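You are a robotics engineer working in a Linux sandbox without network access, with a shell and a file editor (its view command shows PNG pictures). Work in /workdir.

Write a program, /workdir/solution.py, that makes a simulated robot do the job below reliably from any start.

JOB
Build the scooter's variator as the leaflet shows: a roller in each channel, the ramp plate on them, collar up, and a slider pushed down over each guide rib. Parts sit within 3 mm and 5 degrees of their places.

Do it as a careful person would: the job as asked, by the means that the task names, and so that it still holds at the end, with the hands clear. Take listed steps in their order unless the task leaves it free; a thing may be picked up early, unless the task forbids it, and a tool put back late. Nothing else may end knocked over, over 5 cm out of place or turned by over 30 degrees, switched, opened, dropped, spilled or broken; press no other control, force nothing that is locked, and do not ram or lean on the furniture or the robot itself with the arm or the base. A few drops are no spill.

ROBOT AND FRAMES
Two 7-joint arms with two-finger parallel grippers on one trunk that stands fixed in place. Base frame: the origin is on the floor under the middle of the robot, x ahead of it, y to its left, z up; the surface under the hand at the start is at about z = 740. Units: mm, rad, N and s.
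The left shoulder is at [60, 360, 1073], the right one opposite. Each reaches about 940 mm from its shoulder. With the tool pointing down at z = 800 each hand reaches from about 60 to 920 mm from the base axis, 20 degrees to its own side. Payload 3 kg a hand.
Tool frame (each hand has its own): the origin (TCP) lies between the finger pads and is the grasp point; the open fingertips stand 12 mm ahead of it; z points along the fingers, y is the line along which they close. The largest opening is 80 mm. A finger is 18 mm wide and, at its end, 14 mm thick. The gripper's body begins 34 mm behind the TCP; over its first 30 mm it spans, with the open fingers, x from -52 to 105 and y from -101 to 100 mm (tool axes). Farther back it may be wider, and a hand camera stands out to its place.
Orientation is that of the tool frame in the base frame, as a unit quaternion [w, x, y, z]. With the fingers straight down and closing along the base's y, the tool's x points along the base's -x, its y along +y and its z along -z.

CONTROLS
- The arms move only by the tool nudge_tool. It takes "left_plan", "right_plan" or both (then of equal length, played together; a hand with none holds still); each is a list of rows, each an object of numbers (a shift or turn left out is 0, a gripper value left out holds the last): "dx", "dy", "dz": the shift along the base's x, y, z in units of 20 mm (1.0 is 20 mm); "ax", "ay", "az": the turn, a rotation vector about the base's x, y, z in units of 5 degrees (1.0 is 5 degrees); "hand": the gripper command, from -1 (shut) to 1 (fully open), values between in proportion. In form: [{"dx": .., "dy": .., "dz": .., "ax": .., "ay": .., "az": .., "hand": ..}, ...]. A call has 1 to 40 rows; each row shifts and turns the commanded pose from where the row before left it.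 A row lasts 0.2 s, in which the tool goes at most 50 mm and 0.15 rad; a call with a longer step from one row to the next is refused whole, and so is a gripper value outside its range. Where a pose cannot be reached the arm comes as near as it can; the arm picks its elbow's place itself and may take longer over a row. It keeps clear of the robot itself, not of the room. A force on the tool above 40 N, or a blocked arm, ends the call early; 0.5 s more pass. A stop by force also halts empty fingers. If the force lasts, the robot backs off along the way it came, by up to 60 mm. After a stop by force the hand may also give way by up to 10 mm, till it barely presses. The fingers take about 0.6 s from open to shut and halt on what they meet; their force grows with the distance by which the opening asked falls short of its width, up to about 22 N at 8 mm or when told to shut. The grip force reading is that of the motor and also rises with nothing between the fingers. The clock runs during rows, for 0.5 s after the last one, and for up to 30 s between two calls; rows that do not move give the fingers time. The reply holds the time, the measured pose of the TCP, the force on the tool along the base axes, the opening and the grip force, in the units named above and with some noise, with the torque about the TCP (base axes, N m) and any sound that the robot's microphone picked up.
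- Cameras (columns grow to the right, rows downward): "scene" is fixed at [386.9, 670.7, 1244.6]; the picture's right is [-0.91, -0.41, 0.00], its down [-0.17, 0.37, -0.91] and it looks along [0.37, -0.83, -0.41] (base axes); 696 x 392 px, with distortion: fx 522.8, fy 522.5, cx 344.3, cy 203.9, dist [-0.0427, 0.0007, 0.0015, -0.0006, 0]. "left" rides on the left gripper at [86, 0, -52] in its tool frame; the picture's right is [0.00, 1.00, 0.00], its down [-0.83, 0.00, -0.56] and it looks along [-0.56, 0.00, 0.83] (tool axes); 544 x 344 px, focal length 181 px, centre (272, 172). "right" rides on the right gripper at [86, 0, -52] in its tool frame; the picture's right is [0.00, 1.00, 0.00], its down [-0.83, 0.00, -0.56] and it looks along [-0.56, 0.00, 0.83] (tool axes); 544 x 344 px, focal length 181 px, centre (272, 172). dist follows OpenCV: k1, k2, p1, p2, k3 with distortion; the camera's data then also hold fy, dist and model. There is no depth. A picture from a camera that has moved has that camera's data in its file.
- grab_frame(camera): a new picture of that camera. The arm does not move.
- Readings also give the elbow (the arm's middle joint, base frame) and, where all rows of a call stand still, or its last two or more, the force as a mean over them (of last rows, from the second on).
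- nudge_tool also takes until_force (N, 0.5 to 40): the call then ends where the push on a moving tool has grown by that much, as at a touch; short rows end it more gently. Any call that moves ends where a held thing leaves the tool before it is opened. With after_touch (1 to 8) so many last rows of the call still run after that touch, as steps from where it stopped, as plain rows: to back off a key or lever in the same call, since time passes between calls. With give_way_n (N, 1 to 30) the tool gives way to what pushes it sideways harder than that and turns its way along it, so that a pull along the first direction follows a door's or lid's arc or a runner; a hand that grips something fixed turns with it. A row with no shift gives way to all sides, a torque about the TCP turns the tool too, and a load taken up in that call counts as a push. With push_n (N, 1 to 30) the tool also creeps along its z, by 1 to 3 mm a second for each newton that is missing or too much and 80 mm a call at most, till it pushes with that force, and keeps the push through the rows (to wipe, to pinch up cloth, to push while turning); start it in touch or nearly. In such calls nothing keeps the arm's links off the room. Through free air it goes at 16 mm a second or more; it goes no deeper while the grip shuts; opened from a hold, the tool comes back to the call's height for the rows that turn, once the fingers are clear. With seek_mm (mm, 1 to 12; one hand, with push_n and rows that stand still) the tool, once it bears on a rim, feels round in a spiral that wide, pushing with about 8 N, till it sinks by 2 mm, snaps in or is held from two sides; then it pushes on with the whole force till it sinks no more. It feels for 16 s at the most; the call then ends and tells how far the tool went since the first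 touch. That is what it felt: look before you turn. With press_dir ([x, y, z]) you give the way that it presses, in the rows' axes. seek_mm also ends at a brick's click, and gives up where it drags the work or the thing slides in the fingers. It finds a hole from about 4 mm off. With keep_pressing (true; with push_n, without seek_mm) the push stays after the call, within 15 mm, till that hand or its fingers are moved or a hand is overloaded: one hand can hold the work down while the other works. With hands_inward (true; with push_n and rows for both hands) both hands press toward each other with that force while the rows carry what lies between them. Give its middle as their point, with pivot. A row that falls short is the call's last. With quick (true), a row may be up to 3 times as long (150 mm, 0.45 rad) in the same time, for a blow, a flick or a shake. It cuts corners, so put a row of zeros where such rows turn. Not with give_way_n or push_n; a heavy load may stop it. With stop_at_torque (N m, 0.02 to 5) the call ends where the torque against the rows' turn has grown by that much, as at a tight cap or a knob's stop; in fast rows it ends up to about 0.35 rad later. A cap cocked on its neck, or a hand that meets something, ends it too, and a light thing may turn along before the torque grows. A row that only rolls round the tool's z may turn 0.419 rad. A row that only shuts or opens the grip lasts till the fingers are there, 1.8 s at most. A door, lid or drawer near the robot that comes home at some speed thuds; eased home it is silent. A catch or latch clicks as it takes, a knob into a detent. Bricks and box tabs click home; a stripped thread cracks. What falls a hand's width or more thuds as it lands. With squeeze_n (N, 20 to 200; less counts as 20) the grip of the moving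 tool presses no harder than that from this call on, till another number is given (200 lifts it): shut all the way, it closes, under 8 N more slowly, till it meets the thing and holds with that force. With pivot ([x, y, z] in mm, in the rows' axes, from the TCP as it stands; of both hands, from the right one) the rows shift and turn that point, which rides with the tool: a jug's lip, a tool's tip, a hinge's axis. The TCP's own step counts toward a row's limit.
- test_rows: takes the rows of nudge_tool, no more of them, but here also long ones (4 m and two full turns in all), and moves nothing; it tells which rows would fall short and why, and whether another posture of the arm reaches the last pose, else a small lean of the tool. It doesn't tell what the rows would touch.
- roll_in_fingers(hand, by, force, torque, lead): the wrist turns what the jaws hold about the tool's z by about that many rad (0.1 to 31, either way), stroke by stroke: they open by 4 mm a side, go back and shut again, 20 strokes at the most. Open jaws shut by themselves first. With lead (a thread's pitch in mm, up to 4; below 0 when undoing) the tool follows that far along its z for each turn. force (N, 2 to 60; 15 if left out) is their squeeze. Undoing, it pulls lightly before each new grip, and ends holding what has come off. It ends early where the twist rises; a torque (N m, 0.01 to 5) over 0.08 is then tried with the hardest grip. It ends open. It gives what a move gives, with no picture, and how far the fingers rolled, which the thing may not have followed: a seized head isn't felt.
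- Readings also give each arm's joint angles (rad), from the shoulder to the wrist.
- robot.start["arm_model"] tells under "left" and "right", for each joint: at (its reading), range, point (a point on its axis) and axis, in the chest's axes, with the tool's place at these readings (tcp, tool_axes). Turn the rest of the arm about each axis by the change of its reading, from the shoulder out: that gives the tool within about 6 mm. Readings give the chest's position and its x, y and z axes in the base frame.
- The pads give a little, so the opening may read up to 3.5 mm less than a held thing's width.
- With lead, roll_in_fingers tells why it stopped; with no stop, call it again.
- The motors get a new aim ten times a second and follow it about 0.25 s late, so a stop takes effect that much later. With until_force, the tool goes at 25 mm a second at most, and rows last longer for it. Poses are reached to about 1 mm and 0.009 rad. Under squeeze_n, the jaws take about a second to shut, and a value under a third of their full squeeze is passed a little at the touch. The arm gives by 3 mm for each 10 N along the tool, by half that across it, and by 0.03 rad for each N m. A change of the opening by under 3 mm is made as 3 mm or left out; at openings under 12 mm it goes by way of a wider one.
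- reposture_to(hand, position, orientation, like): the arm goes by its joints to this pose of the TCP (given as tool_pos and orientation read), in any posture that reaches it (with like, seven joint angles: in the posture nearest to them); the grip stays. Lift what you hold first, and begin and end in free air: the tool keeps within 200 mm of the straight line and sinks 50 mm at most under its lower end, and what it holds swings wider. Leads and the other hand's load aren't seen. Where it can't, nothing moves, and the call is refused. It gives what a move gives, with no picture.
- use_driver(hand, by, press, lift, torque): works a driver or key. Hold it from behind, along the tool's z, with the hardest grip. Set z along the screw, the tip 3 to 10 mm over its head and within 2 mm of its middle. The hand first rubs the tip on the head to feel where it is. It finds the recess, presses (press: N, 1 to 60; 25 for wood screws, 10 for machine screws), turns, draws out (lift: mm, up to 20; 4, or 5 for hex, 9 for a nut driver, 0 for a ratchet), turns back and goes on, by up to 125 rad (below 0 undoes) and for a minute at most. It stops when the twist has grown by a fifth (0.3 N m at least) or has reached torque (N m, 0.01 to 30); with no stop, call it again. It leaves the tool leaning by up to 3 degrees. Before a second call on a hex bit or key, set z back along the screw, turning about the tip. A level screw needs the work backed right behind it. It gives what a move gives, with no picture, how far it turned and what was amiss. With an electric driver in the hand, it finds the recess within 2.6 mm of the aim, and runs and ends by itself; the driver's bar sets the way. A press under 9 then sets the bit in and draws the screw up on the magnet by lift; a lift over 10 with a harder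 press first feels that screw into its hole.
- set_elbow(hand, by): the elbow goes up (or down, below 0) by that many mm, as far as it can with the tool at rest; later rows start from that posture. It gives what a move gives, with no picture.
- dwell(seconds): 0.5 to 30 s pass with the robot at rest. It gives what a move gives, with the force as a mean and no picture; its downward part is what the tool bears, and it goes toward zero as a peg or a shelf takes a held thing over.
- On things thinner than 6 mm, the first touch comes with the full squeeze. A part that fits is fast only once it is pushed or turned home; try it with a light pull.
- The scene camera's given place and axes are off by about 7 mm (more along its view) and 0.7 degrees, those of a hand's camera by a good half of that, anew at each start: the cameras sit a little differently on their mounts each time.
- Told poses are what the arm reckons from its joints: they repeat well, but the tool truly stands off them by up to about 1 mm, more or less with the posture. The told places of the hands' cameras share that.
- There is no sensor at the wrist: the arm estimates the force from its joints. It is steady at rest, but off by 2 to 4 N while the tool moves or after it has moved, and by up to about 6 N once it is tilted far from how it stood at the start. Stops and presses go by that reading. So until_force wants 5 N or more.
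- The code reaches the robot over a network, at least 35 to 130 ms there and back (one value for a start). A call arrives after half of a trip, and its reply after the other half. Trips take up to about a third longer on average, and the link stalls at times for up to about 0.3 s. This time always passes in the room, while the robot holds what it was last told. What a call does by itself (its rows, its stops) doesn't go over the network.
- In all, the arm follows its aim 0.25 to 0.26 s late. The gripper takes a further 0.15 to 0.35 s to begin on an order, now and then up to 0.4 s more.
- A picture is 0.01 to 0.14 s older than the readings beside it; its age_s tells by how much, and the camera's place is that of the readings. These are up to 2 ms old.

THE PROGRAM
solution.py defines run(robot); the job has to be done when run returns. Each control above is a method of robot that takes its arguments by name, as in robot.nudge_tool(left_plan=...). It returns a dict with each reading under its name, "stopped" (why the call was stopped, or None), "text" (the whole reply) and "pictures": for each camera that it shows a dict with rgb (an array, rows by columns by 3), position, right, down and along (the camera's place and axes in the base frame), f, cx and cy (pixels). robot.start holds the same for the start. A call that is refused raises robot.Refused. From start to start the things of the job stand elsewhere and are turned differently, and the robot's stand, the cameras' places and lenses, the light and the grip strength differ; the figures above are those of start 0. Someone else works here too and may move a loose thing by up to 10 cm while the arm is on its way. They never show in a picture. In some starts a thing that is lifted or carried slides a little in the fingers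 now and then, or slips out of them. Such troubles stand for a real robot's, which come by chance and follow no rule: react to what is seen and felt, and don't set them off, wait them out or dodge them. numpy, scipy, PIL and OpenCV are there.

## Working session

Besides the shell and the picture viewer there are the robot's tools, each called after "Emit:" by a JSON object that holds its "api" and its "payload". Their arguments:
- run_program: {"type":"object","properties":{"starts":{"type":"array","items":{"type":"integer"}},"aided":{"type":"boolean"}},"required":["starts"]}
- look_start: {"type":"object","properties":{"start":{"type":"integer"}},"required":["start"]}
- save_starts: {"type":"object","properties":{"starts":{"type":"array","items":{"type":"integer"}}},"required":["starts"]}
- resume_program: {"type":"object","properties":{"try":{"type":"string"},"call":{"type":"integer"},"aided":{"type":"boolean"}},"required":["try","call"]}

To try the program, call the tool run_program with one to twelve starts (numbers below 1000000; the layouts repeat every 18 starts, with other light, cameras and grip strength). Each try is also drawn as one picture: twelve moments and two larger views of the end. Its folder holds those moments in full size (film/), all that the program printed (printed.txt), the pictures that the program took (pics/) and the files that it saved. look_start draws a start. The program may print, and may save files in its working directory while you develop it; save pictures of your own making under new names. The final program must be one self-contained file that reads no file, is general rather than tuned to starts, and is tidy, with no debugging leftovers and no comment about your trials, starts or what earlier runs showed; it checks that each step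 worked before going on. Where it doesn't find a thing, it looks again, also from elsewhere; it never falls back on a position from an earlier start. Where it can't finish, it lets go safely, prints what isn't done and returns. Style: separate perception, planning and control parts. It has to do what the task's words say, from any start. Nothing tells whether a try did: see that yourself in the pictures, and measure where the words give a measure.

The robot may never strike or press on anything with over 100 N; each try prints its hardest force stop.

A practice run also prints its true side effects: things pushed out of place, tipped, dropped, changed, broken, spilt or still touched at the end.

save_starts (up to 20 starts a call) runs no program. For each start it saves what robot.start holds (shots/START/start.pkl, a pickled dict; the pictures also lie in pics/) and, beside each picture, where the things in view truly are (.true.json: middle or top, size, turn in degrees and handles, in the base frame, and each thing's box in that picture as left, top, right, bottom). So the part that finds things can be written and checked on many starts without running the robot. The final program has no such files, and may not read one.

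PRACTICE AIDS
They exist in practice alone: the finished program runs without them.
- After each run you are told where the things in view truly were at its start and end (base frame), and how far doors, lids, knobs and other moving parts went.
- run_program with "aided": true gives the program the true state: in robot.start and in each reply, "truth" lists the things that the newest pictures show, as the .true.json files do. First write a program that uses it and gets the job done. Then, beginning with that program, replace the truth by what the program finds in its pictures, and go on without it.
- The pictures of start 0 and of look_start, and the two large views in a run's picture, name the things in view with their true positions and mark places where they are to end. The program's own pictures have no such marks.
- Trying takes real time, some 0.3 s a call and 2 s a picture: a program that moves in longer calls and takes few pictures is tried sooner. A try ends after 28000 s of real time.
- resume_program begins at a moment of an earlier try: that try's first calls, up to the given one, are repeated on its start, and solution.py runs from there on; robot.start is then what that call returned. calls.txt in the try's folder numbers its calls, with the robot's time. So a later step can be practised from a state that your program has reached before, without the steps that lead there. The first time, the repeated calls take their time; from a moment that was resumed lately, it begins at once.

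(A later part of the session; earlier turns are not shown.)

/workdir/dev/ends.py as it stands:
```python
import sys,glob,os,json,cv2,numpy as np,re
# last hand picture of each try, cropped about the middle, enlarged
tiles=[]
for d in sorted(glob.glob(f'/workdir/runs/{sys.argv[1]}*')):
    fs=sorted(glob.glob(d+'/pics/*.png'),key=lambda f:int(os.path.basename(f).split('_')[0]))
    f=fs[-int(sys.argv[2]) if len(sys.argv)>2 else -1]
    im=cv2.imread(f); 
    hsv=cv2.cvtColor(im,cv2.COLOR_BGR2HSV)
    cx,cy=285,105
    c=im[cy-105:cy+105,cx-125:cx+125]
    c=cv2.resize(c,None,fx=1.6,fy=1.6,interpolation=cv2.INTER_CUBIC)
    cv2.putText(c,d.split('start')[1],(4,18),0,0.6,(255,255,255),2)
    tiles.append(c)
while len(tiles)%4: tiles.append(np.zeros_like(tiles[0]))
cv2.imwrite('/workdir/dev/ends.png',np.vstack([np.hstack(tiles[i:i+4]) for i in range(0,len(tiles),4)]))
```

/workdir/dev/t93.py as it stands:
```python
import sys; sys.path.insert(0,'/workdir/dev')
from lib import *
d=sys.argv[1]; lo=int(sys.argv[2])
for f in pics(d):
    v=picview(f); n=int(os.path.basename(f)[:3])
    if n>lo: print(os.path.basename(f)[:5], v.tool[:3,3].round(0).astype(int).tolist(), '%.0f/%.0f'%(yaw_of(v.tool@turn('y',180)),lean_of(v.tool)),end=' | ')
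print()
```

Emit:
{"api": "run_program", "payload": {"starts": [360,361,362,363,364,365,366,367,368,369,370,371]}}

```text
start 360: the program ran to its end; ended at 740 s after 376 calls; force stops 0; side effects: none; picture: runs/062_start360/film.png
truly, at the start (base frame, mm): roller weight middle [799.0, 155.0, 768.0], turned -90.0 degrees; roller weight middle [799.0, 100.0, 768.0], turned -90.0 degrees; roller weight middle [799.0, 45.0, 768.0], turned -90.0 degrees; roller weight middle [719.0, 155.0, 768.0], turned -90.0 degrees; roller weight middle [719.0, 100.0, 768.0], turned -90.0 degrees; roller weight middle [719.0, 45.0, 768.0], turned -90.0 degrees; ramp plate middle [804.0, -215.0, 771.0], turned -50.0 degrees; guide slider middle [762.0, 84.0, 762.0], turned 179.0 degrees; guide slider middle [860.0, -117.0, 762.0], turned 4.0 degrees; guide slider middle [620.0, -4.0, 762.0], turned -111.0 degrees; variator pulley middle [769.0, -50.0, 799.0], turned -90.0 degrees; variator board middle [744.0, -50.0, 780.0], turned -90.0 degrees
truly, at the end (base frame, mm): ramp plate middle [769.0, -50.0, 814.0], turned 23.0 degrees; guide slider middle [792.0, -20.0, 810.0], turned 54.0 degrees; guide slider middle [783.0, -85.0, 810.0], turned -67.0 degrees; guide slider middle [731.0, -46.0, 810.0], turned 173.0 degrees
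The variator is built.

start 361: the program ran to its end; ended at 762 s after 363 calls; force stops 0; side effects: none; picture: runs/062_start361/film.png
truly, at the start (base frame, mm): roller weight middle [799.0, 205.0, 768.0], turned -90.0 degrees; roller weight middle [799.0, 150.0, 768.0], turned -90.0 degrees; roller weight middle [799.0, 95.0, 768.0], turned -90.0 degrees; roller weight middle [719.0, 205.0, 768.0], turned -90.0 degrees; roller weight middle [719.0, 150.0, 768.0], turned -90.0 degrees; roller weight middle [719.0, 95.0, 768.0], turned -90.0 degrees; ramp plate middle [804.0, -165.0, 771.0], turned -50.0 degrees; guide slider middle [887.0, 160.0, 762.0], turned -137.0 degrees; guide slider middle [635.0, -151.0, 762.0], turned -41.0 degrees; guide slider middle [693.0, -251.0, 762.0], turned -14.0 degrees; variator pulley middle [769.0, 0.0, 799.0], turned -90.0 degrees; variator board middle [744.0, 0.0, 780.0], turned -90.0 degrees
truly, at the end (base frame, mm): ramp plate middle [770.0, 0.0, 814.0], turned -89.0 degrees; guide slider middle [788.0, 32.0, 810.0], turned 61.0 degrees; guide slider middle [731.0, -1.0, 810.0], turned -179.0 degrees; guide slider middle [789.0, -33.0, 810.0], turned -60.0 degrees
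Setback: the slider is no longer where it was.
The variator is built.

start 362: the program ran to its end; ended at 946 s after 441 calls; force stops 0; side effects: none; picture: runs/062_start362/film.png
truly, at the start (base frame, mm): roller weight middle [799.0, 155.0, 768.0], turned -90.0 degrees; roller weight middle [799.0, 100.0, 768.0], turned -90.0 degrees; roller weight middle [799.0, 45.0, 768.0], turned -90.0 degrees; roller weight middle [719.0, 155.0, 768.0], turned -90.0 degrees; roller weight middle [719.0, 100.0, 768.0], turned -90.0 degrees; roller weight middle [719.0, 45.0, 768.0], turned -90.0 degrees; ramp plate middle [804.0, -215.0, 771.0], turned -50.0 degrees; guide slider middle [799.0, -318.0, 762.0], turned -16.0 degrees; guide slider middle [760.0, 112.0, 762.0], turned -16.0 degrees; guide slider middle [659.0, -213.0, 762.0], turned -144.0 degrees; variator pulley middle [769.0, -50.0, 799.0], turned -90.0 degrees; variator board middle [744.0, -50.0, 780.0], turned -90.0 degrees
truly, at the end (base frame, mm): ramp plate middle [769.0, -50.0, 814.0], turned 149.0 degrees; guide slider middle [789.0, -17.0, 810.0], turned 59.0 degrees; guide slider middle [787.0, -83.0, 810.0], turned -62.0 degrees; guide slider middle [732.0, -49.0, 810.0], turned -180.0 degrees
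Setback: the slider is no longer where it was.
The variator is built.

start 363: the program ran to its end; ended at 787 s after 389 calls; force stops 0; side effects: none; picture: runs/062_start363/film.png
truly, at the start (base frame, mm): roller weight middle [799.0, 155.0, 768.0], turned -90.0 degrees; roller weight middle [799.0, 100.0, 768.0], turned -90.0 degrees; roller weight middle [799.0, 45.0, 768.0], turned -90.0 degrees; roller weight middle [719.0, 155.0, 768.0], turned -90.0 degrees; roller weight middle [719.0, 100.0, 768.0], turned -90.0 degrees; roller weight middle [719.0, 45.0, 768.0], turned -90.0 degrees; ramp plate middle [804.0, -215.0, 771.0], turned -50.0 degrees; guide slider middle [870.0, 110.0, 762.0], turned 136.0 degrees; guide slider middle [713.0, -123.0, 762.0], turned -83.0 degrees; guide slider middle [615.0, -167.0, 762.0], turned -24.0 degrees; variator pulley middle [769.0, -50.0, 799.0], turned -90.0 degrees; variator board middle [744.0, -50.0, 780.0], turned -90.0 degrees
truly, at the end (base frame, mm): ramp plate middle [769.0, -50.0, 814.0], turned -91.0 degrees; guide slider middle [731.0, -49.0, 810.0], turned 179.0 degrees; guide slider middle [787.0, -83.0, 810.0], turned -60.0 degrees; guide slider middle [788.0, -17.0, 810.0], turned 59.0 degrees
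Setback: the plate slipped out of the fingers.
The variator is built.

start 364: the program ran to its end; ended at 710 s after 353 calls; force stops 0; side effects: none; picture: runs/062_start364/film.png
truly, at the start (base frame, mm): roller weight middle [799.0, 255.0, 768.0], turned -90.0 degrees; roller weight middle [799.0, 200.0, 768.0], turned -90.0 degrees; roller weight middle [799.0, 145.0, 768.0], turned -90.0 degrees; roller weight middle [719.0, 255.0, 768.0], turned -90.0 degrees; roller weight middle [719.0, 200.0, 768.0], turned -90.0 degrees; roller weight middle [719.0, 145.0, 768.0], turned -90.0 degrees; ramp plate middle [804.0, -115.0, 771.0], turned -50.0 degrees; guide slider middle [600.0, 133.0, 762.0], turned 133.0 degrees; guide slider middle [682.0, -176.0, 762.0], turned 41.0 degrees; guide slider middle [771.0, -21.0, 762.0], turned 22.0 degrees; variator pulley middle [769.0, 50.0, 799.0], turned -90.0 degrees; variator board middle [744.0, 50.0, 780.0], turned -90.0 degrees
truly, at the end (base frame, mm): ramp plate middle [770.0, 50.0, 814.0], turned -89.0 degrees; guide slider middle [788.0, 83.0, 810.0], turned 61.0 degrees; guide slider middle [731.0, 50.0, 810.0], turned -179.0 degrees; guide slider middle [789.0, 17.0, 810.0], turned -60.0 degrees
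The variator is built.

start 365: the program ran to its end; ended at 817 s after 400 calls; force stops 0; side effects: none; picture: runs/062_start365/film.png
truly, at the start (base frame, mm): roller weight middle [799.0, 255.0, 768.0], turned -90.0 degrees; roller weight middle [799.0, 200.0, 768.0], turned -90.0 degrees; roller weight middle [799.0, 145.0, 768.0], turned -90.0 degrees; roller weight middle [719.0, 255.0, 768.0], turned -90.0 degrees; roller weight middle [719.0, 200.0, 768.0], turned -90.0 degrees; roller weight middle [719.0, 145.0, 768.0], turned -90.0 degrees; ramp plate middle [804.0, -115.0, 771.0], turned -50.0 degrees; guide slider middle [618.0, -189.0, 762.0], turned 178.0 degrees; guide slider middle [636.0, 212.0, 762.0], turned 104.0 degrees; guide slider middle [760.0, -248.0, 746.0], turned 123.0 degrees; variator pulley middle [769.0, 50.0, 799.0], turned -90.0 degrees; variator board middle [744.0, 50.0, 780.0], turned -90.0 degrees
truly, at the end (base frame, mm): ramp plate middle [769.0, 50.0, 814.0], turned 30.0 degrees; guide slider middle [731.0, 50.0, 810.0], turned 179.0 degrees; guide slider middle [788.0, 83.0, 810.0], turned 59.0 degrees; guide slider middle [788.0, 17.0, 810.0], turned -60.0 degrees
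Setback: the slider slipped out of the fingers.
The variator is built.

start 366: the program ran to its end; ended at 674 s after 351 calls; force stops 0; side effects: none; picture: runs/062_start366/film.png
truly, at the start (base frame, mm): roller weight middle [799.0, 155.0, 768.0], turned -90.0 degrees; roller weight middle [799.0, 100.0, 768.0], turned -90.0 degrees; roller weight middle [799.0, 45.0, 768.0], turned -90.0 degrees; roller weight middle [719.0, 155.0, 768.0], turned -90.0 degrees; roller weight middle [719.0, 100.0, 768.0], turned -90.0 degrees; roller weight middle [719.0, 45.0, 768.0], turned -90.0 degrees; ramp plate middle [804.0, -215.0, 771.0], turned -50.0 degrees; guide slider middle [691.0, -53.0, 762.0], turned 130.0 degrees; guide slider middle [621.0, 117.0, 762.0], turned -10.0 degrees; guide slider middle [619.0, -312.0, 762.0], turned -130.0 degrees; variator pulley middle [769.0, -50.0, 799.0], turned -90.0 degrees; variator board middle [744.0, -50.0, 780.0], turned -90.0 degrees
truly, at the end (base frame, mm): roller weight middle [769.0, -24.0, 798.0], turned -89.0 degrees; roller weight middle [747.0, -37.0, 798.0], turned -31.0 degrees; roller weight middle [792.0, -37.0, 798.0], turned -149.0 degrees; roller weight middle [747.0, -63.0, 798.0], turned -149.0 degrees; roller weight middle [792.0, -63.0, 798.0], turned 150.0 degrees; roller weight middle [769.0, -76.0, 798.0], turned -90.0 degrees; ramp plate middle [769.0, -50.0, 814.0], turned -90.0 degrees; guide slider middle [731.0, -50.0, 810.0], turned -179.0 degrees; guide slider middle [788.0, -16.0, 810.0], turned 61.0 degrees; guide slider middle [788.0, -82.0, 810.0], turned -60.0 degrees
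The variator is built.

start 367: the program ran to its end; ended at 865 s after 424 calls; force stops 0; side effects: none; picture: runs/062_start367/film.png
truly, at the start (base frame, mm): roller weight middle [799.0, 155.0, 768.0], turned -90.0 degrees; roller weight middle [799.0, 100.0, 768.0], turned -90.0 degrees; roller weight middle [799.0, 45.0, 768.0], turned -90.0 degrees; roller weight middle [719.0, 155.0, 768.0], turned -90.0 degrees; roller weight middle [719.0, 100.0, 768.0], turned -90.0 degrees; roller weight middle [719.0, 45.0, 768.0], turned -90.0 degrees; ramp plate middle [804.0, -215.0, 771.0], turned -50.0 degrees; guide slider middle [630.0, -305.0, 762.0], turned -102.0 degrees; guide slider middle [890.0, -214.0, 762.0], turned -31.0 degrees; guide slider middle [575.0, -68.0, 746.0], turned -12.0 degrees; variator pulley middle [769.0, -50.0, 799.0], turned -90.0 degrees; variator board middle [744.0, -50.0, 780.0], turned -90.0 degrees
truly, at the end (base frame, mm): roller weight middle [746.0, -37.0, 798.0], turned -29.0 degrees; roller weight middle [792.0, -37.0, 798.0], turned -149.0 degrees; ramp plate middle [770.0, -50.0, 814.0], turned 31.0 degrees; guide slider middle [732.0, -51.0, 810.0], turned -179.0 degrees; guide slider middle [789.0, -83.0, 810.0], turned -59.0 degrees; guide slider middle [788.0, -17.0, 810.0], turned 61.0 degrees
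Setback: the roller slipped out of the fingers.
The variator is built.

start 368: the program ran to its end; ended at 912 s after 455 calls; force stops 0; side effects: none; picture: runs/062_start368/film.png
truly, at the start (base frame, mm): roller weight middle [799.0, 55.0, 768.0], turned -90.0 degrees; roller weight middle [799.0, 0.0, 768.0], turned -90.0 degrees; roller weight middle [799.0, -55.0, 768.0], turned -90.0 degrees; roller weight middle [719.0, 55.0, 768.0], turned -90.0 degrees; roller weight middle [719.0, 0.0, 768.0], turned -90.0 degrees; roller weight middle [719.0, -55.0, 768.0], turned -90.0 degrees; ramp plate middle [804.0, -315.0, 771.0], turned -50.0 degrees; guide slider middle [565.0, -408.0, 748.0], turned 108.0 degrees; guide slider middle [711.0, -410.0, 762.0], turned -64.0 degrees; guide slider middle [670.0, -23.0, 762.0], turned 154.0 degrees; variator pulley middle [769.0, -150.0, 799.0], turned -90.0 degrees
truly, at the end (base frame, mm): ramp plate middle [770.0, -150.0, 814.0], turned 28.0 degrees; guide slider middle [789.0, -117.0, 810.0], turned 59.0 degrees; guide slider middle [732.0, -149.0, 810.0], turned 179.0 degrees; guide slider middle [787.0, -184.0, 810.0], turned -62.0 degrees
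Setback: the slider is no longer where it was.
The variator is built.

start 369: the program ran to its end; ended at 987 s after 484 calls; force stops 0; side effects: none; picture: runs/062_start369/film.png
truly, at the start (base frame, mm): roller weight middle [799.0, 205.0, 768.0], turned -90.0 degrees; roller weight middle [799.0, 150.0, 768.0], turned -90.0 degrees; roller weight middle [799.0, 95.0, 768.0], turned -90.0 degrees; roller weight middle [719.0, 205.0, 768.0], turned -90.0 degrees; roller weight middle [719.0, 150.0, 768.0], turned -90.0 degrees; roller weight middle [719.0, 95.0, 768.0], turned -90.0 degrees; ramp plate middle [804.0, -165.0, 771.0], turned -50.0 degrees; guide slider middle [676.0, 25.0, 762.0], turned -31.0 degrees; guide slider middle [617.0, -256.0, 762.0], turned -175.0 degrees; guide slider middle [699.0, -161.0, 762.0], turned 7.0 degrees; variator pulley middle [769.0, 0.0, 799.0], turned -90.0 degrees; variator board middle [744.0, 0.0, 780.0], turned -90.0 degrees
truly, at the end (base frame, mm): ramp plate middle [769.0, 0.0, 814.0], turned -94.0 degrees; guide slider middle [790.0, 32.0, 810.0], turned 56.0 degrees; guide slider middle [785.0, -35.0, 810.0], turned -63.0 degrees; guide slider middle [730.0, 3.0, 810.0], turned 176.0 degrees
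Setback: the pulley does not show as it should.
Setback: the slider is no longer where it was.
The variator is built.

start 370: the program ran to its end; ended at 718 s after 357 calls; force stops 0; side effects: none; picture: runs/062_start370/film.png
truly, at the start (base frame, mm): roller weight middle [799.0, 205.0, 768.0], turned -90.0 degrees; roller weight middle [799.0, 150.0, 768.0], turned -90.0 degrees; roller weight middle [799.0, 95.0, 768.0], turned -90.0 degrees; roller weight middle [719.0, 205.0, 768.0], turned -90.0 degrees; roller weight middle [719.0, 150.0, 768.0], turned -90.0 degrees; roller weight middle [719.0, 95.0, 768.0], turned -90.0 degrees; ramp plate middle [804.0, -165.0, 771.0], turned -50.0 degrees; guide slider middle [765.0, 72.0, 762.0], turned -124.0 degrees; guide slider middle [667.0, -119.0, 762.0], turned -172.0 degrees; guide slider middle [887.0, -46.0, 762.0], turned -33.0 degrees; variator pulley middle [769.0, 0.0, 799.0], turned -90.0 degrees; variator board middle [744.0, 0.0, 780.0], turned -90.0 degrees
truly, at the end (base frame, mm): ramp plate middle [770.0, -1.0, 814.0], turned -90.0 degrees; guide slider middle [789.0, -33.0, 810.0], turned -60.0 degrees; guide slider middle [731.0, -1.0, 810.0], turned -179.0 degrees; guide slider middle [788.0, 33.0, 810.0], turned 62.0 degrees
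The variator is built.

start 371: the program ran to its end; ended at 897 s after 430 calls; force stops 0; side effects: none; picture: runs/062_start371/film.png
truly, at the start (base frame, mm): roller weight middle [799.0, 155.0, 768.0], turned -90.0 degrees; roller weight middle [799.0, 100.0, 768.0], turned -90.0 degrees; roller weight middle [799.0, 45.0, 768.0], turned -90.0 degrees; roller weight middle [719.0, 155.0, 768.0], turned -90.0 degrees; roller weight middle [719.0, 100.0, 768.0], turned -90.0 degrees; roller weight middle [719.0, 45.0, 768.0], turned -90.0 degrees; ramp plate middle [804.0, -215.0, 771.0], turned -50.0 degrees; guide slider middle [628.0, -40.0, 762.0], turned 155.0 degrees; guide slider middle [860.0, -20.0, 762.0], turned -97.0 degrees; guide slider middle [639.0, -173.0, 762.0], turned -102.0 degrees; variator pulley middle [769.0, -50.0, 799.0], turned -90.0 degrees; variator board middle [744.0, -50.0, 780.0], turned -90.0 degrees
truly, at the end (base frame, mm): ramp plate middle [769.0, -50.0, 814.0], turned 30.0 degrees; guide slider middle [788.0, -82.0, 810.0], turned -60.0 degrees; guide slider middle [788.0, -17.0, 810.0], turned 61.0 degrees; guide slider middle [732.0, -50.0, 810.0], turned -180.0 degrees
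The variator is built.
```

```bash
cd /workdir && timeout 200 python dev/ends.py 062 && timeout 200 python dev/rolls.py 062
```

```text
(no output)
```

View /workdir/dev/ends.png

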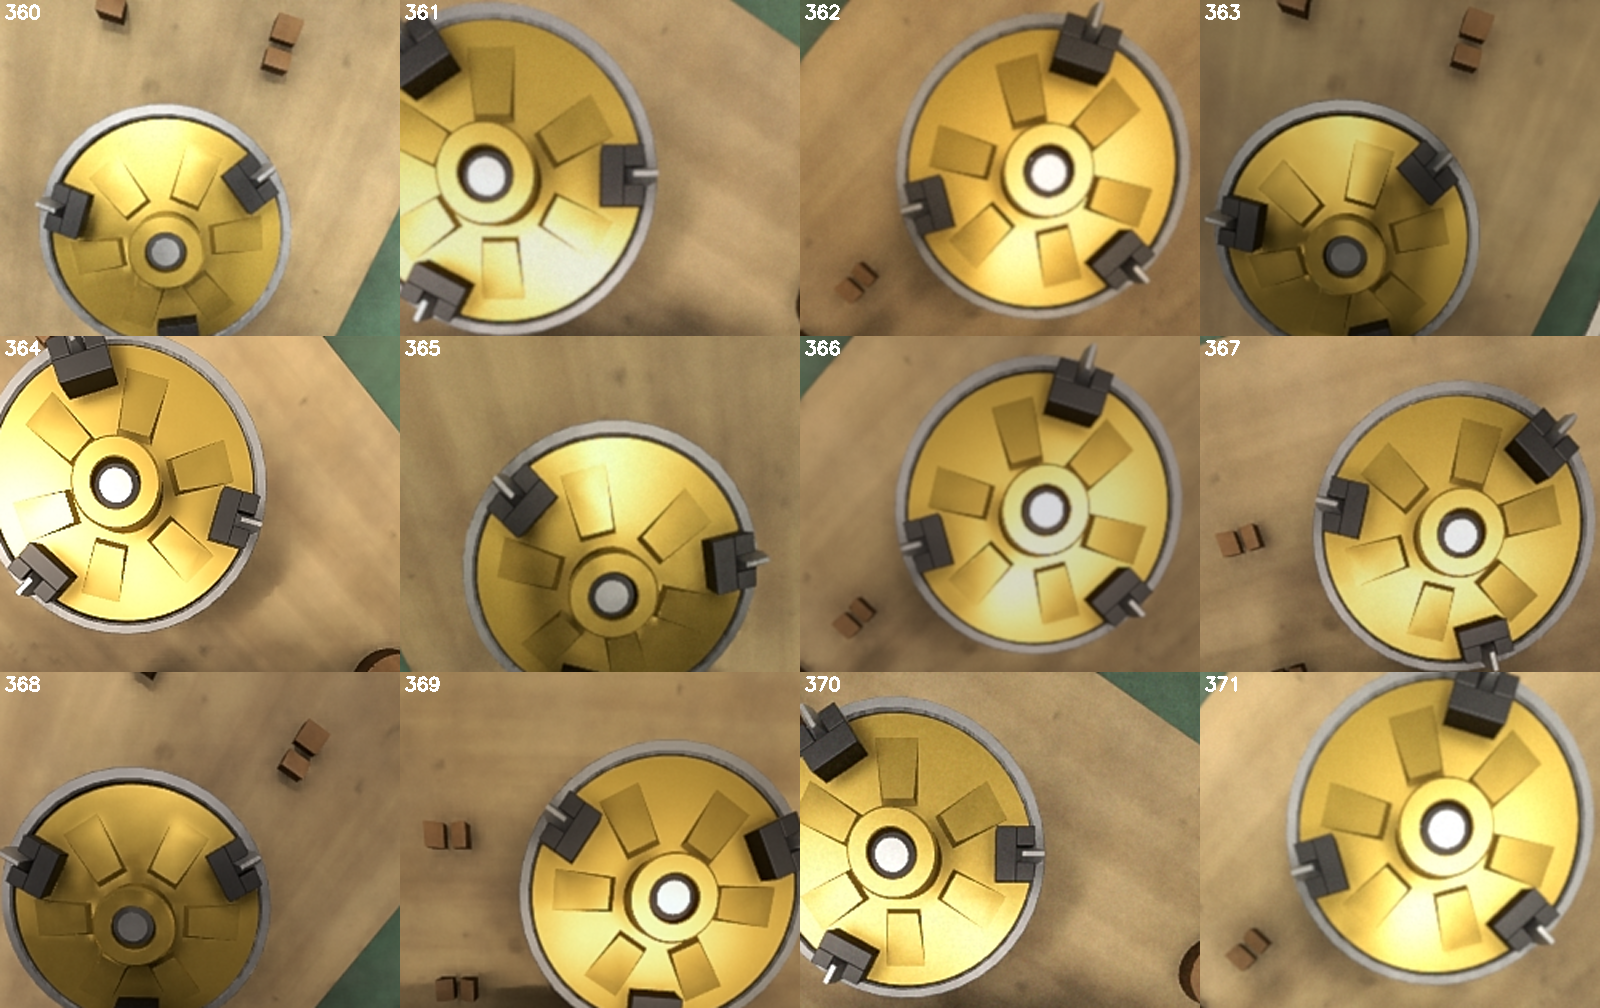

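View /workdir/dev/rolls.png

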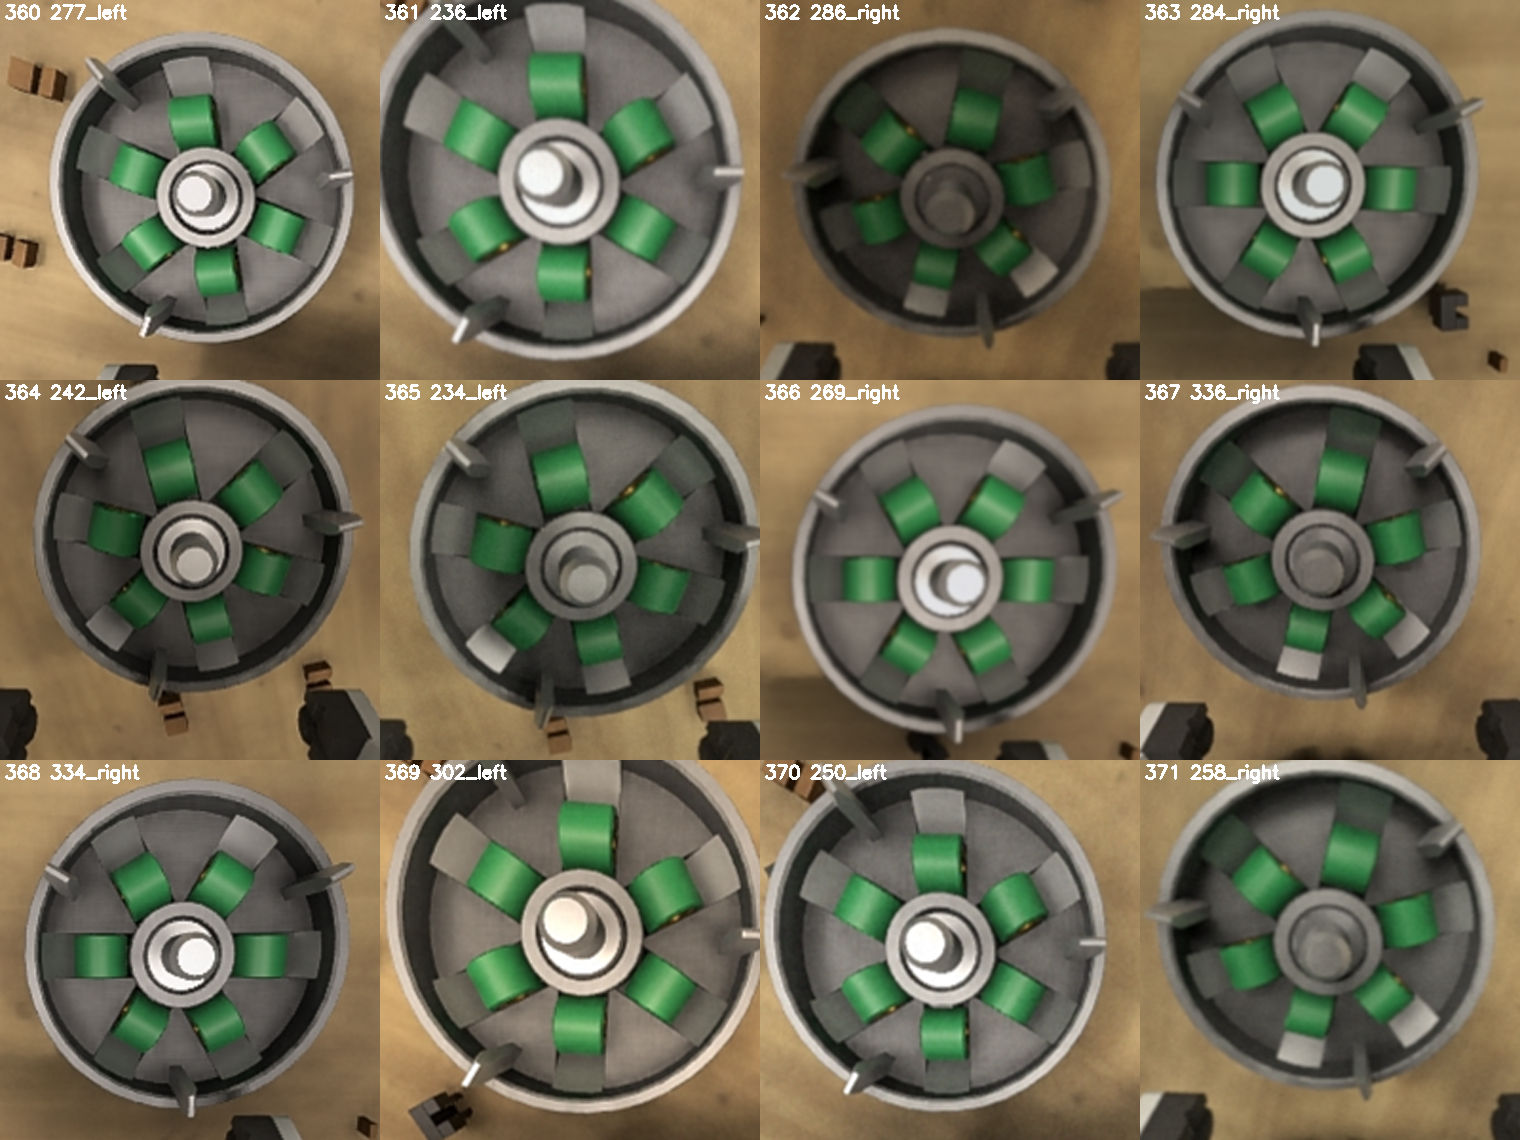

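```bash
cd /workdir && sed -n 1,40p solution.py; grep -n -i -E "truth|open\(|pickle|imwrite|debug|trial[^_s]|start [0-9]|earlier run|TODO|trace" solution.py | head -20; grep -n "print(" solution.py; awk 'length>120' solution.py | wc -l; python - <<'E'
import ast,re
src=open('/workdir/solution.py').read(); t=ast.parse(src)
names=[n.name for n in ast.walk(t) if isinstance(n,(ast.FunctionDef,ast.ClassDef))]
for n in t.body:
    if isinstance(n,ast.Assign):
        names+=[x.id for g in n.targets for x in ast.walk(g) if isinstance(x,ast.Name)]
    if isinstance(n,(ast.Import,ast.ImportFrom)): names+=[(a.asname or a.name) for a in n.names]
print('unused:',[n for n in set(names) if len(re.findall(r'\b'+re.escape(n)+r'\b',src))<2])
E
```

```text
"""Builds a scooter's variator: six rollers, the ramp plate and three guide sliders.

The file has five parts: the shapes of things, perception, planning, control, and the job.
Lengths are in mm and angles in degrees; a pose is a 4 x 4 matrix in the robot's base frame.
"""
import contextlib
import functools
import itertools
from dataclasses import dataclass

import cv2
import numpy as np
from scipy.optimize import linear_sum_assignment
from scipy.spatial import ConvexHull
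from scipy.spatial.transform import Rotation

SIDES = ("left", "right")
UP = np.array([0.0, 0.0, 1.0])


class Setback(Exception):
    """A step did not work; the job takes stock and tries again."""


def turn(axis, degrees):
    """The pose that turns about "x", "y" or "z"."""
    out = np.eye(4)
    out[:3, :3] = Rotation.from_euler(axis, degrees, degrees=True).as_matrix()
    return out


def shift(x=0.0, y=0.0, z=0.0):
    out = np.eye(4)
    out[:3, 3] = x, y, z
    return out


def inverse(pose):
    out = np.zeros_like(pose)
    out[..., :3, :3] = np.swapaxes(pose[..., :3, :3], -1, -2)
2169:                print(f"Setback: {setback}.")
2183:    print(f"Not done; these are not in their places: {undone}." if undone else "The variator is built.")
0
unused: ['run']
```

Emit:
{"api": "run_program", "payload": {"starts": [372,373,374,375,376,377,378,379,380,381,382,383]}}

```text
start 372: the program ran to its end; ended at 764 s after 368 calls; force stops 0; side effects: none; picture: runs/063_start372/film.png
truly, at the start (base frame, mm): roller weight middle [799.0, 155.0, 768.0], turned -90.0 degrees; roller weight middle [799.0, 100.0, 768.0], turned -90.0 degrees; roller weight middle [799.0, 45.0, 768.0], turned -90.0 degrees; roller weight middle [719.0, 155.0, 768.0], turned -90.0 degrees; roller weight middle [719.0, 100.0, 768.0], turned -90.0 degrees; roller weight middle [719.0, 45.0, 768.0], turned -90.0 degrees; ramp plate middle [804.0, -215.0, 771.0], turned -50.0 degrees; guide slider middle [868.0, 68.0, 762.0], turned 10.0 degrees; guide slider middle [721.0, -187.0, 762.0], turned -164.0 degrees; guide slider middle [821.0, -308.0, 762.0], turned -154.0 degrees
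truly, at the end (base frame, mm): ramp plate middle [769.0, -50.0, 814.0], turned 149.0 degrees; guide slider middle [789.0, -17.0, 810.0], turned 59.0 degrees; guide slider middle [787.0, -83.0, 810.0], turned -61.0 degrees; guide slider middle [731.0, -49.0, 810.0], turned 180.0 degrees
The variator is built.

start 373: the program ran to its end; ended at 891 s after 453 calls; force stops 0; side effects: none; picture: runs/063_start373/film.png
truly, at the start (base frame, mm): roller weight middle [799.0, 105.0, 768.0], turned -90.0 degrees; roller weight middle [799.0, 50.0, 768.0], turned -90.0 degrees; roller weight middle [799.0, -5.0, 768.0], turned -90.0 degrees; roller weight middle [719.0, 105.0, 768.0], turned -90.0 degrees; roller weight middle [719.0, 50.0, 768.0], turned -90.0 degrees; roller weight middle [719.0, -5.0, 768.0], turned -90.0 degrees; ramp plate middle [804.0, -265.0, 771.0], turned -50.0 degrees; guide slider middle [622.0, 21.0, 762.0], turned -105.0 degrees; guide slider middle [631.0, -74.0, 762.0], turned 100.0 degrees; guide slider middle [909.0, -231.0, 746.0], turned -135.0 degrees; variator pulley middle [769.0, -100.0, 799.0], turned -90.0 degrees; variator board middle [744.0, -100.0, 780.0], turned -90.0 degrees
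truly, at the end (base frame, mm): ramp plate middle [769.0, -100.0, 814.0], turned -90.0 degrees; guide slider middle [788.0, -133.0, 810.0], turned -61.0 degrees; guide slider middle [731.0, -100.0, 810.0], turned 180.0 degrees; guide slider middle [788.0, -67.0, 810.0], turned 60.0 degrees
The variator is built.

start 374: the program ran to its end; ended at 618 s after 303 calls; force stops 0; side effects: none; picture: runs/063_start374/film.png
truly, at the start (base frame, mm): roller weight middle [799.0, 205.0, 768.0], turned -90.0 degrees; roller weight middle [799.0, 150.0, 768.0], turned -90.0 degrees; roller weight middle [799.0, 95.0, 768.0], turned -90.0 degrees; roller weight middle [719.0, 205.0, 768.0], turned -90.0 degrees; roller weight middle [719.0, 150.0, 768.0], turned -90.0 degrees; roller weight middle [719.0, 95.0, 768.0], turned -90.0 degrees; ramp plate middle [804.0, -165.0, 771.0], turned -50.0 degrees; guide slider middle [643.0, -150.0, 762.0], turned 60.0 degrees; guide slider middle [640.0, -199.0, 762.0], turned 47.0 degrees; guide slider middle [644.0, -263.0, 762.0], turned -60.0 degrees
truly, at the end (base frame, mm): ramp plate middle [769.0, 0.0, 814.0], turned -91.0 degrees; guide slider middle [789.0, 32.0, 810.0], turned 59.0 degrees; guide slider middle [731.0, 0.0, 810.0], turned 179.0 degrees; guide slider middle [787.0, -33.0, 810.0], turned -61.0 degrees
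The variator is built.

start 375: the program ran to its end; ended at 904 s after 459 calls; force stops 0; side effects: none; picture: runs/063_start375/film.png
truly, at the start (base frame, mm): roller weight middle [799.0, 55.0, 768.0], turned -90.0 degrees; roller weight middle [799.0, 0.0, 768.0], turned -90.0 degrees; roller weight middle [799.0, -55.0, 768.0], turned -90.0 degrees; roller weight middle [719.0, 55.0, 768.0], turned -90.0 degrees; roller weight middle [719.0, 0.0, 768.0], turned -90.0 degrees; roller weight middle [719.0, -55.0, 768.0], turned -90.0 degrees; ramp plate middle [804.0, -315.0, 771.0], turned -50.0 degrees; guide slider middle [686.0, -102.0, 762.0], turned -46.0 degrees; guide slider middle [662.0, -164.0, 762.0], turned 121.0 degrees; guide slider middle [632.0, -332.0, 762.0], turned -29.0 degrees; variator pulley middle [769.0, -150.0, 799.0], turned -90.0 degrees; variator board middle [744.0, -150.0, 780.0], turned -90.0 degrees
truly, at the end (base frame, mm): ramp plate middle [769.0, -150.0, 814.0], turned 27.0 degrees; guide slider middle [790.0, -117.0, 810.0], turned 57.0 degrees; guide slider middle [732.0, -148.0, 810.0], turned 177.0 degrees; guide slider middle [786.0, -184.0, 810.0], turned -63.0 degrees
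The variator is built.

start 376: the program ran to its end; ended at 1190 s after 552 calls; force stops 0; side effects: none; picture: runs/063_start376/film.png
truly, at the start (base frame, mm): roller weight middle [799.0, 255.0, 768.0], turned -90.0 degrees; roller weight middle [799.0, 200.0, 768.0], turned -90.0 degrees; roller weight middle [799.0, 145.0, 768.0], turned -90.0 degrees; roller weight middle [719.0, 255.0, 768.0], turned -90.0 degrees; roller weight middle [719.0, 200.0, 768.0], turned -90.0 degrees; roller weight middle [719.0, 145.0, 768.0], turned -90.0 degrees; ramp plate middle [804.0, -115.0, 771.0], turned -50.0 degrees; guide slider middle [869.0, 41.0, 762.0], turned -125.0 degrees; guide slider middle [825.0, -207.0, 762.0], turned 69.0 degrees; guide slider middle [599.0, -55.0, 762.0], turned -27.0 degrees; variator pulley middle [769.0, 50.0, 799.0], turned -90.0 degrees; variator board middle [744.0, 50.0, 780.0], turned -90.0 degrees
truly, at the end (base frame, mm): ramp plate middle [769.0, 49.0, 814.0], turned -92.0 degrees; guide slider middle [787.0, 15.0, 810.0], turned -62.0 degrees; guide slider middle [789.0, 81.0, 810.0], turned 58.0 degrees; guide slider middle [731.0, 51.0, 810.0], turned 178.0 degrees
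Setback: the slider is no longer where it was.
Setback: the slider did not go down its rib.
Setback: the slider slipped out of the fingers.
The variator is built.

start 377: the program ran to its end; ended at 833 s after 417 calls; force stops 0; side effects: none; picture: runs/063_start377/film.png
truly, at the start (base frame, mm): roller weight middle [799.0, 155.0, 768.0], turned -90.0 degrees; roller weight middle [799.0, 100.0, 768.0], turned -90.0 degrees; roller weight middle [799.0, 45.0, 768.0], turned -90.0 degrees; roller weight middle [719.0, 155.0, 768.0], turned -90.0 degrees; roller weight middle [719.0, 100.0, 768.0], turned -90.0 degrees; roller weight middle [719.0, 45.0, 768.0], turned -90.0 degrees; ramp plate middle [804.0, -215.0, 771.0], turned -50.0 degrees; guide slider middle [601.0, -79.0, 762.0], turned 143.0 degrees; guide slider middle [639.0, -17.0, 762.0], turned 66.0 degrees; guide slider middle [586.0, 21.0, 748.0], turned 176.0 degrees; variator pulley middle [769.0, -50.0, 799.0], turned -90.0 degrees; variator board middle [744.0, -50.0, 780.0], turned -90.0 degrees
truly, at the end (base frame, mm): ramp plate middle [769.0, -50.0, 814.0], turned -88.0 degrees; guide slider middle [731.0, -52.0, 810.0], turned -178.0 degrees; guide slider middle [789.0, -82.0, 810.0], turned -59.0 degrees; guide slider middle [787.0, -16.0, 810.0], turned 62.0 degrees
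The variator is built.

start 378: the program ran to its end; ended at 904 s after 450 calls; force stops 0; side effects: none; picture: runs/063_start378/film.png
truly, at the start (base frame, mm): roller weight middle [799.0, 155.0, 768.0], turned -90.0 degrees; roller weight middle [799.0, 100.0, 768.0], turned -90.0 degrees; roller weight middle [799.0, 45.0, 768.0], turned -90.0 degrees; roller weight middle [719.0, 155.0, 768.0], turned -90.0 degrees; roller weight middle [719.0, 100.0, 768.0], turned -90.0 degrees; roller weight middle [719.0, 45.0, 768.0], turned -90.0 degrees; ramp plate middle [804.0, -215.0, 771.0], turned -50.0 degrees; guide slider middle [762.0, 84.0, 762.0], turned 179.0 degrees; guide slider middle [860.0, -117.0, 762.0], turned 4.0 degrees; guide slider middle [620.0, -4.0, 762.0], turned -111.0 degrees; variator pulley middle [769.0, -50.0, 799.0], turned -90.0 degrees; variator board middle [744.0, -50.0, 780.0], turned -90.0 degrees
truly, at the end (base frame, mm): ramp plate middle [769.0, -50.0, 814.0], turned 29.0 degrees; guide slider middle [732.0, -50.0, 810.0], turned 180.0 degrees; guide slider middle [788.0, -84.0, 810.0], turned -61.0 degrees; guide slider middle [789.0, -17.0, 810.0], turned 59.0 degrees
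The variator is built.

start 379: the program ran to its end; ended at 1263 s after 615 calls; force stops 0; side effects: none; picture: runs/063_start379/film.png
truly, at the start (base frame, mm): roller weight middle [799.0, 205.0, 768.0], turned -90.0 degrees; roller weight middle [799.0, 150.0, 768.0], turned -90.0 degrees; roller weight middle [799.0, 95.0, 768.0], turned -90.0 degrees; roller weight middle [719.0, 205.0, 768.0], turned -90.0 degrees; roller weight middle [719.0, 150.0, 768.0], turned -90.0 degrees; roller weight middle [719.0, 95.0, 768.0], turned -90.0 degrees; ramp plate middle [804.0, -165.0, 771.0], turned -50.0 degrees; guide slider middle [887.0, 160.0, 762.0], turned -137.0 degrees; guide slider middle [635.0, -151.0, 762.0], turned -41.0 degrees; guide slider middle [693.0, -251.0, 762.0], turned -14.0 degrees; variator pulley middle [769.0, 0.0, 799.0], turned -90.0 degrees
truly, at the end (base frame, mm): ramp plate middle [769.0, -1.0, 814.0], turned 30.0 degrees; guide slider middle [788.0, 32.0, 810.0], turned 60.0 degrees; guide slider middle [731.0, -1.0, 810.0], turned -180.0 degrees; guide slider middle [788.0, -33.0, 810.0], turned -60.0 degrees
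Setback: the roller slipped out of the fingers.
Setback: the plate does not sit in its place.
Setback: the plate slipped out of the fingers.
Setback: the slider slipped out of the fingers.
The variator is built.

start 380: the program ran to its end; ended at 751 s after 366 calls; force stops 0; side effects: none; picture: runs/063_start380/film.png
truly, at the start (base frame, mm): roller weight middle [799.0, 155.0, 768.0], turned -90.0 degrees; roller weight middle [799.0, 100.0, 768.0], turned -90.0 degrees; roller weight middle [799.0, 45.0, 768.0], turned -90.0 degrees; roller weight middle [719.0, 155.0, 768.0], turned -90.0 degrees; roller weight middle [719.0, 100.0, 768.0], turned -90.0 degrees; roller weight middle [719.0, 45.0, 768.0], turned -90.0 degrees; ramp plate middle [804.0, -215.0, 771.0], turned -50.0 degrees; guide slider middle [799.0, -318.0, 762.0], turned -16.0 degrees; guide slider middle [760.0, 112.0, 762.0], turned -16.0 degrees; guide slider middle [659.0, -213.0, 762.0], turned -144.0 degrees; variator pulley middle [769.0, -50.0, 799.0], turned -90.0 degrees; variator board middle [744.0, -50.0, 780.0], turned -90.0 degrees
truly, at the end (base frame, mm): ramp plate middle [769.0, -50.0, 814.0], turned 30.0 degrees; guide slider middle [788.0, -17.0, 810.0], turned 60.0 degrees; guide slider middle [731.0, -50.0, 810.0], turned 180.0 degrees; guide slider middle [787.0, -83.0, 810.0], turned -60.0 degrees
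Setback: the slider is no longer where it was.
The variator is built.

start 381: the program ran to its end; ended at 721 s after 362 calls; force stops 0; side effects: none; picture: runs/063_start381/film.png
truly, at the start (base frame, mm): roller weight middle [799.0, 155.0, 768.0], turned -90.0 degrees; roller weight middle [799.0, 100.0, 768.0], turned -90.0 degrees; roller weight middle [799.0, 45.0, 768.0], turned -90.0 degrees; roller weight middle [719.0, 155.0, 768.0], turned -90.0 degrees; roller weight middle [719.0, 100.0, 768.0], turned -90.0 degrees; roller weight middle [719.0, 45.0, 768.0], turned -90.0 degrees; ramp plate middle [804.0, -215.0, 771.0], turned -50.0 degrees; guide slider middle [870.0, 110.0, 762.0], turned 136.0 degrees; guide slider middle [713.0, -123.0, 762.0], turned -83.0 degrees; guide slider middle [615.0, -167.0, 762.0], turned -24.0 degrees; variator pulley middle [769.0, -50.0, 799.0], turned -90.0 degrees; variator board middle [744.0, -50.0, 780.0], turned -90.0 degrees
truly, at the end (base frame, mm): ramp plate middle [769.0, -51.0, 814.0], turned 150.0 degrees; guide slider middle [732.0, -51.0, 810.0], turned 179.0 degrees; guide slider middle [788.0, -83.0, 810.0], turned -60.0 degrees; guide slider middle [788.0, -17.0, 810.0], turned 61.0 degrees
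The variator is built.

start 382: the program ran to its end; ended at 694 s after 363 calls; force stops 0; side effects: none; picture: runs/063_start382/film.png
truly, at the start (base frame, mm): roller weight middle [799.0, 255.0, 768.0], turned -90.0 degrees; roller weight middle [799.0, 200.0, 768.0], turned -90.0 degrees; roller weight middle [799.0, 145.0, 768.0], turned -90.0 degrees; roller weight middle [719.0, 255.0, 768.0], turned -90.0 degrees; roller weight middle [719.0, 200.0, 768.0], turned -90.0 degrees; roller weight middle [719.0, 145.0, 768.0], turned -90.0 degrees; ramp plate middle [804.0, -115.0, 771.0], turned -50.0 degrees; guide slider middle [600.0, 133.0, 762.0], turned 133.0 degrees; guide slider middle [682.0, -176.0, 762.0], turned 41.0 degrees; guide slider middle [771.0, -21.0, 762.0], turned 22.0 degrees; variator pulley middle [769.0, 50.0, 799.0], turned -90.0 degrees; variator board middle [744.0, 50.0, 780.0], turned -90.0 degrees
truly, at the end (base frame, mm): ramp plate middle [769.0, 50.0, 814.0], turned -90.0 degrees; guide slider middle [788.0, 83.0, 810.0], turned 60.0 degrees; guide slider middle [731.0, 50.0, 810.0], turned -179.0 degrees; guide slider middle [788.0, 16.0, 810.0], turned -61.0 degrees
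The variator is built.

start 383: the program ran to its end; ended at 708 s after 354 calls; force stops 0; side effects: none; picture: runs/063_start383/film.png
truly, at the start (base frame, mm): roller weight middle [799.0, 255.0, 768.0], turned -90.0 degrees; roller weight middle [799.0, 200.0, 768.0], turned -90.0 degrees; roller weight middle [799.0, 145.0, 768.0], turned -90.0 degrees; roller weight middle [719.0, 255.0, 768.0], turned -90.0 degrees; roller weight middle [719.0, 200.0, 768.0], turned -90.0 degrees; roller weight middle [719.0, 145.0, 768.0], turned -90.0 degrees; ramp plate middle [804.0, -115.0, 771.0], turned -50.0 degrees; guide slider middle [618.0, -189.0, 762.0], turned 178.0 degrees; guide slider middle [636.0, 212.0, 762.0], turned 104.0 degrees; guide slider middle [760.0, -248.0, 746.0], turned 123.0 degrees; variator pulley middle [769.0, 50.0, 799.0], turned -90.0 degrees
truly, at the end (base frame, mm): ramp plate middle [770.0, 50.0, 814.0], turned -89.0 degrees; guide slider middle [732.0, 49.0, 810.0], turned -179.0 degrees; guide slider middle [787.0, 83.0, 810.0], turned 62.0 degrees; guide slider middle [790.0, 17.0, 810.0], turned -58.0 degrees
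The variator is built.
```

```bash
cd /workdir && timeout 200 python dev/ends.py 063 && timeout 200 python dev/rolls.py 063; python dev/t93.py runs/063_start379 290; cat dev/rolls.py
```

```text
293_l [750, 10, 833] -30/-0 | 301_l [749, 10, 848] -30/-0 | 305_l [778, 66, 820] 75/-35 | 308_l [720, -57, 830] -150/-25 | 313_r [805, -165, 807] 100/-6 | 320_r [768, 0, 868] -180/-6 | 332_r [770, -1, 856] -180/-6 | 336_r [714, -29, 830] 180/-25 | 339_r [714, 27, 832] 180/-25 | 345_r [714, -29, 830] 180/-25 | 349_r [715, 27, 829] 180/-25 | 353_r [711, -260, 869] 0/-20 | 356_r [712, -70, 872] -0/-20 | 360_r [789, -70, 866] 180/-25 | 363_r [789, -261, 866] 180/-25 | 367_l [711, 121, 871] -0/-20 | 370_l [788, 120, 865] -180/-25 | 375_l [713, 28, 830] 180/-25 | 379_l [713, -28, 830] 180/-25 | 382_l [695, 1, 872] -0/-20 | 385_l [696, 190, 872] -0/-20 | 388_l [773, 190, 867] -180/-25 | 391_l [773, 1, 865] 180/-25 | 396_r [697, -190, 870] -0/-20 | 399_r [773, -190, 866] -180/-25 | 402_r [683, -7, 845] 160/-0 | 405_r [707, 59, 845] 160/-0 | 409_r [770, -1, 849] 132/0 | 415_r [770, -1, 839] 132/-0 | 424_r [624, 62, 788] 140/-0 | 427_r [580, 9, 788] 140/0 | 431_r [713, -29, 830] 180/-25 | 435_r [714, 27, 831] 180/-25 | 439_l [599, -47, 788] -100/-0 | 442_l [667, -58, 789] -100/-0 | 445_l [643, 0, 796] -10/6 | 456_l [780, 67, 823] 75/-35 | 459_l [720, -57, 831] -150/-25 | 462_l [671, 70, 872] -0/-20 | 465_l [671, 260, 871] 0/-20 | 468_l [748, 260, 867] 180/-25 | 471_l [748, 70, 866] -180/-25 | 476_r [671, -120, 871] -0/-20 | 479_r [750, -120, 866] -180/-25 | 482_r [588, -31, 787] 180/-0 | 485_r [589, 39, 787] -180/0 | 490_l [598, -44, 787] -100/0 | 494_l [667, -57, 788] -100/-0 | 497_l [641, 3, 796] -10/6 | 504_l [767, 0, 868] -15/6 | 514_l [768, 0, 852] -15/6 | 518_l [778, 66, 821] 75/-35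 | 522_l [720, -57, 829] -150/-25 | 526_r [693, -251, 802] 165/0 | 533_r [789, -34, 857] 121/0 | 544_r [789, -34, 853] 120/0 | 548_l [688, -149, 796] -40/12 | 551_l [643, -203, 795] -40/12 | 554_l [634, -151, 800] -42/0 | 564_l [712, 28, 829] 180/-25 | 568_l [713, -28, 829] 180/-25 | 572_l [711, 121, 872] -0/-20 | 575_l [789, 121, 867] -180/-25 | 579_r [712, -261, 871] 0/-20 | 582_r [711, -70, 870] -0/-20 | 585_r [789, -71, 865] -180/-25 | 588_r [788, -260, 866] 180/-25 | 591_r [639, -93, 787] -180/-0 | 594_r [639, -24, 788] -180/0 | 597_r [694, -59, 801] 51/0 | 605_r [730, -2, 856] 1/-0 | 615_r [731, -1, 852] 1/0 | 619_l [883, 162, 799] -47/22 | 637_l [552, 15, 789] -160/0 | 640_l [576, -51, 789] -160/-0 | 643_l [613, 0, 799] -59/0 | 653_l [786, 32, 859] -119/-0 | 663_l [786, 31, 852] -120/0 | 667_l [719, -22, 840] -135/-15 | 671_l [720, -56, 829] -150/-25 | 
import sys,glob,os,json,cv2,numpy as np
tiles=[]
for d in sorted(glob.glob(f'/workdir/runs/{sys.argv[1]}*')):
    fs=sorted(glob.glob(d+'/pics/*.json'),key=lambda f:int(os.path.basename(f).split('_')[0]))
    J=[json.load(open(f)) for f in fs]
    last=np.array(J[-1]['position']); prev=np.array(J[-2]['position']); c=(last+prev)/2
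    best=None
    for f,j in zip(fs,J):
        p=np.array(j['position'])
        if abs(p[2]-c[2])<4 and abs(p[0]-c[0])<6 and abs(abs(p[1]-c[1])-28)<6:
            im=cv2.imread(f[:-5]+'.png')
            v=np.array([c[0],c[1],805])-p
            u=[272+j['f']*(v@j['right'])/(v@j['along']),172+j['f']*(v@j['down'])/(v@j['along'])]
            t=cv2.getRectSubPix(im,(200,200),tuple(map(float,u)))
            b,g,r=[t[30:170,30:170,i].astype(float)+4 for i in range(3)]
            gold=np.mean((b/g<0.55)&(r/g>1.0))
            if gold<0.3: best=(os.path.basename(f)[:-5],t)
    t=cv2.resize(best[1],(380,380),interpolation=cv2.INTER_CUBIC)
    cv2.putText(t,d.split('start')[1]+' '+best[0],(4,18),0,0.6,(255,255,255),2); tiles.append(t)
while len(tiles)%4: tiles.append(np.zeros_like(tiles[0]))
cv2.imwrite('/workdir/dev/rolls.png',np.vstack([np.hstack(tiles[i:i+4]) for i in range(0,len(tiles),4)]))
```

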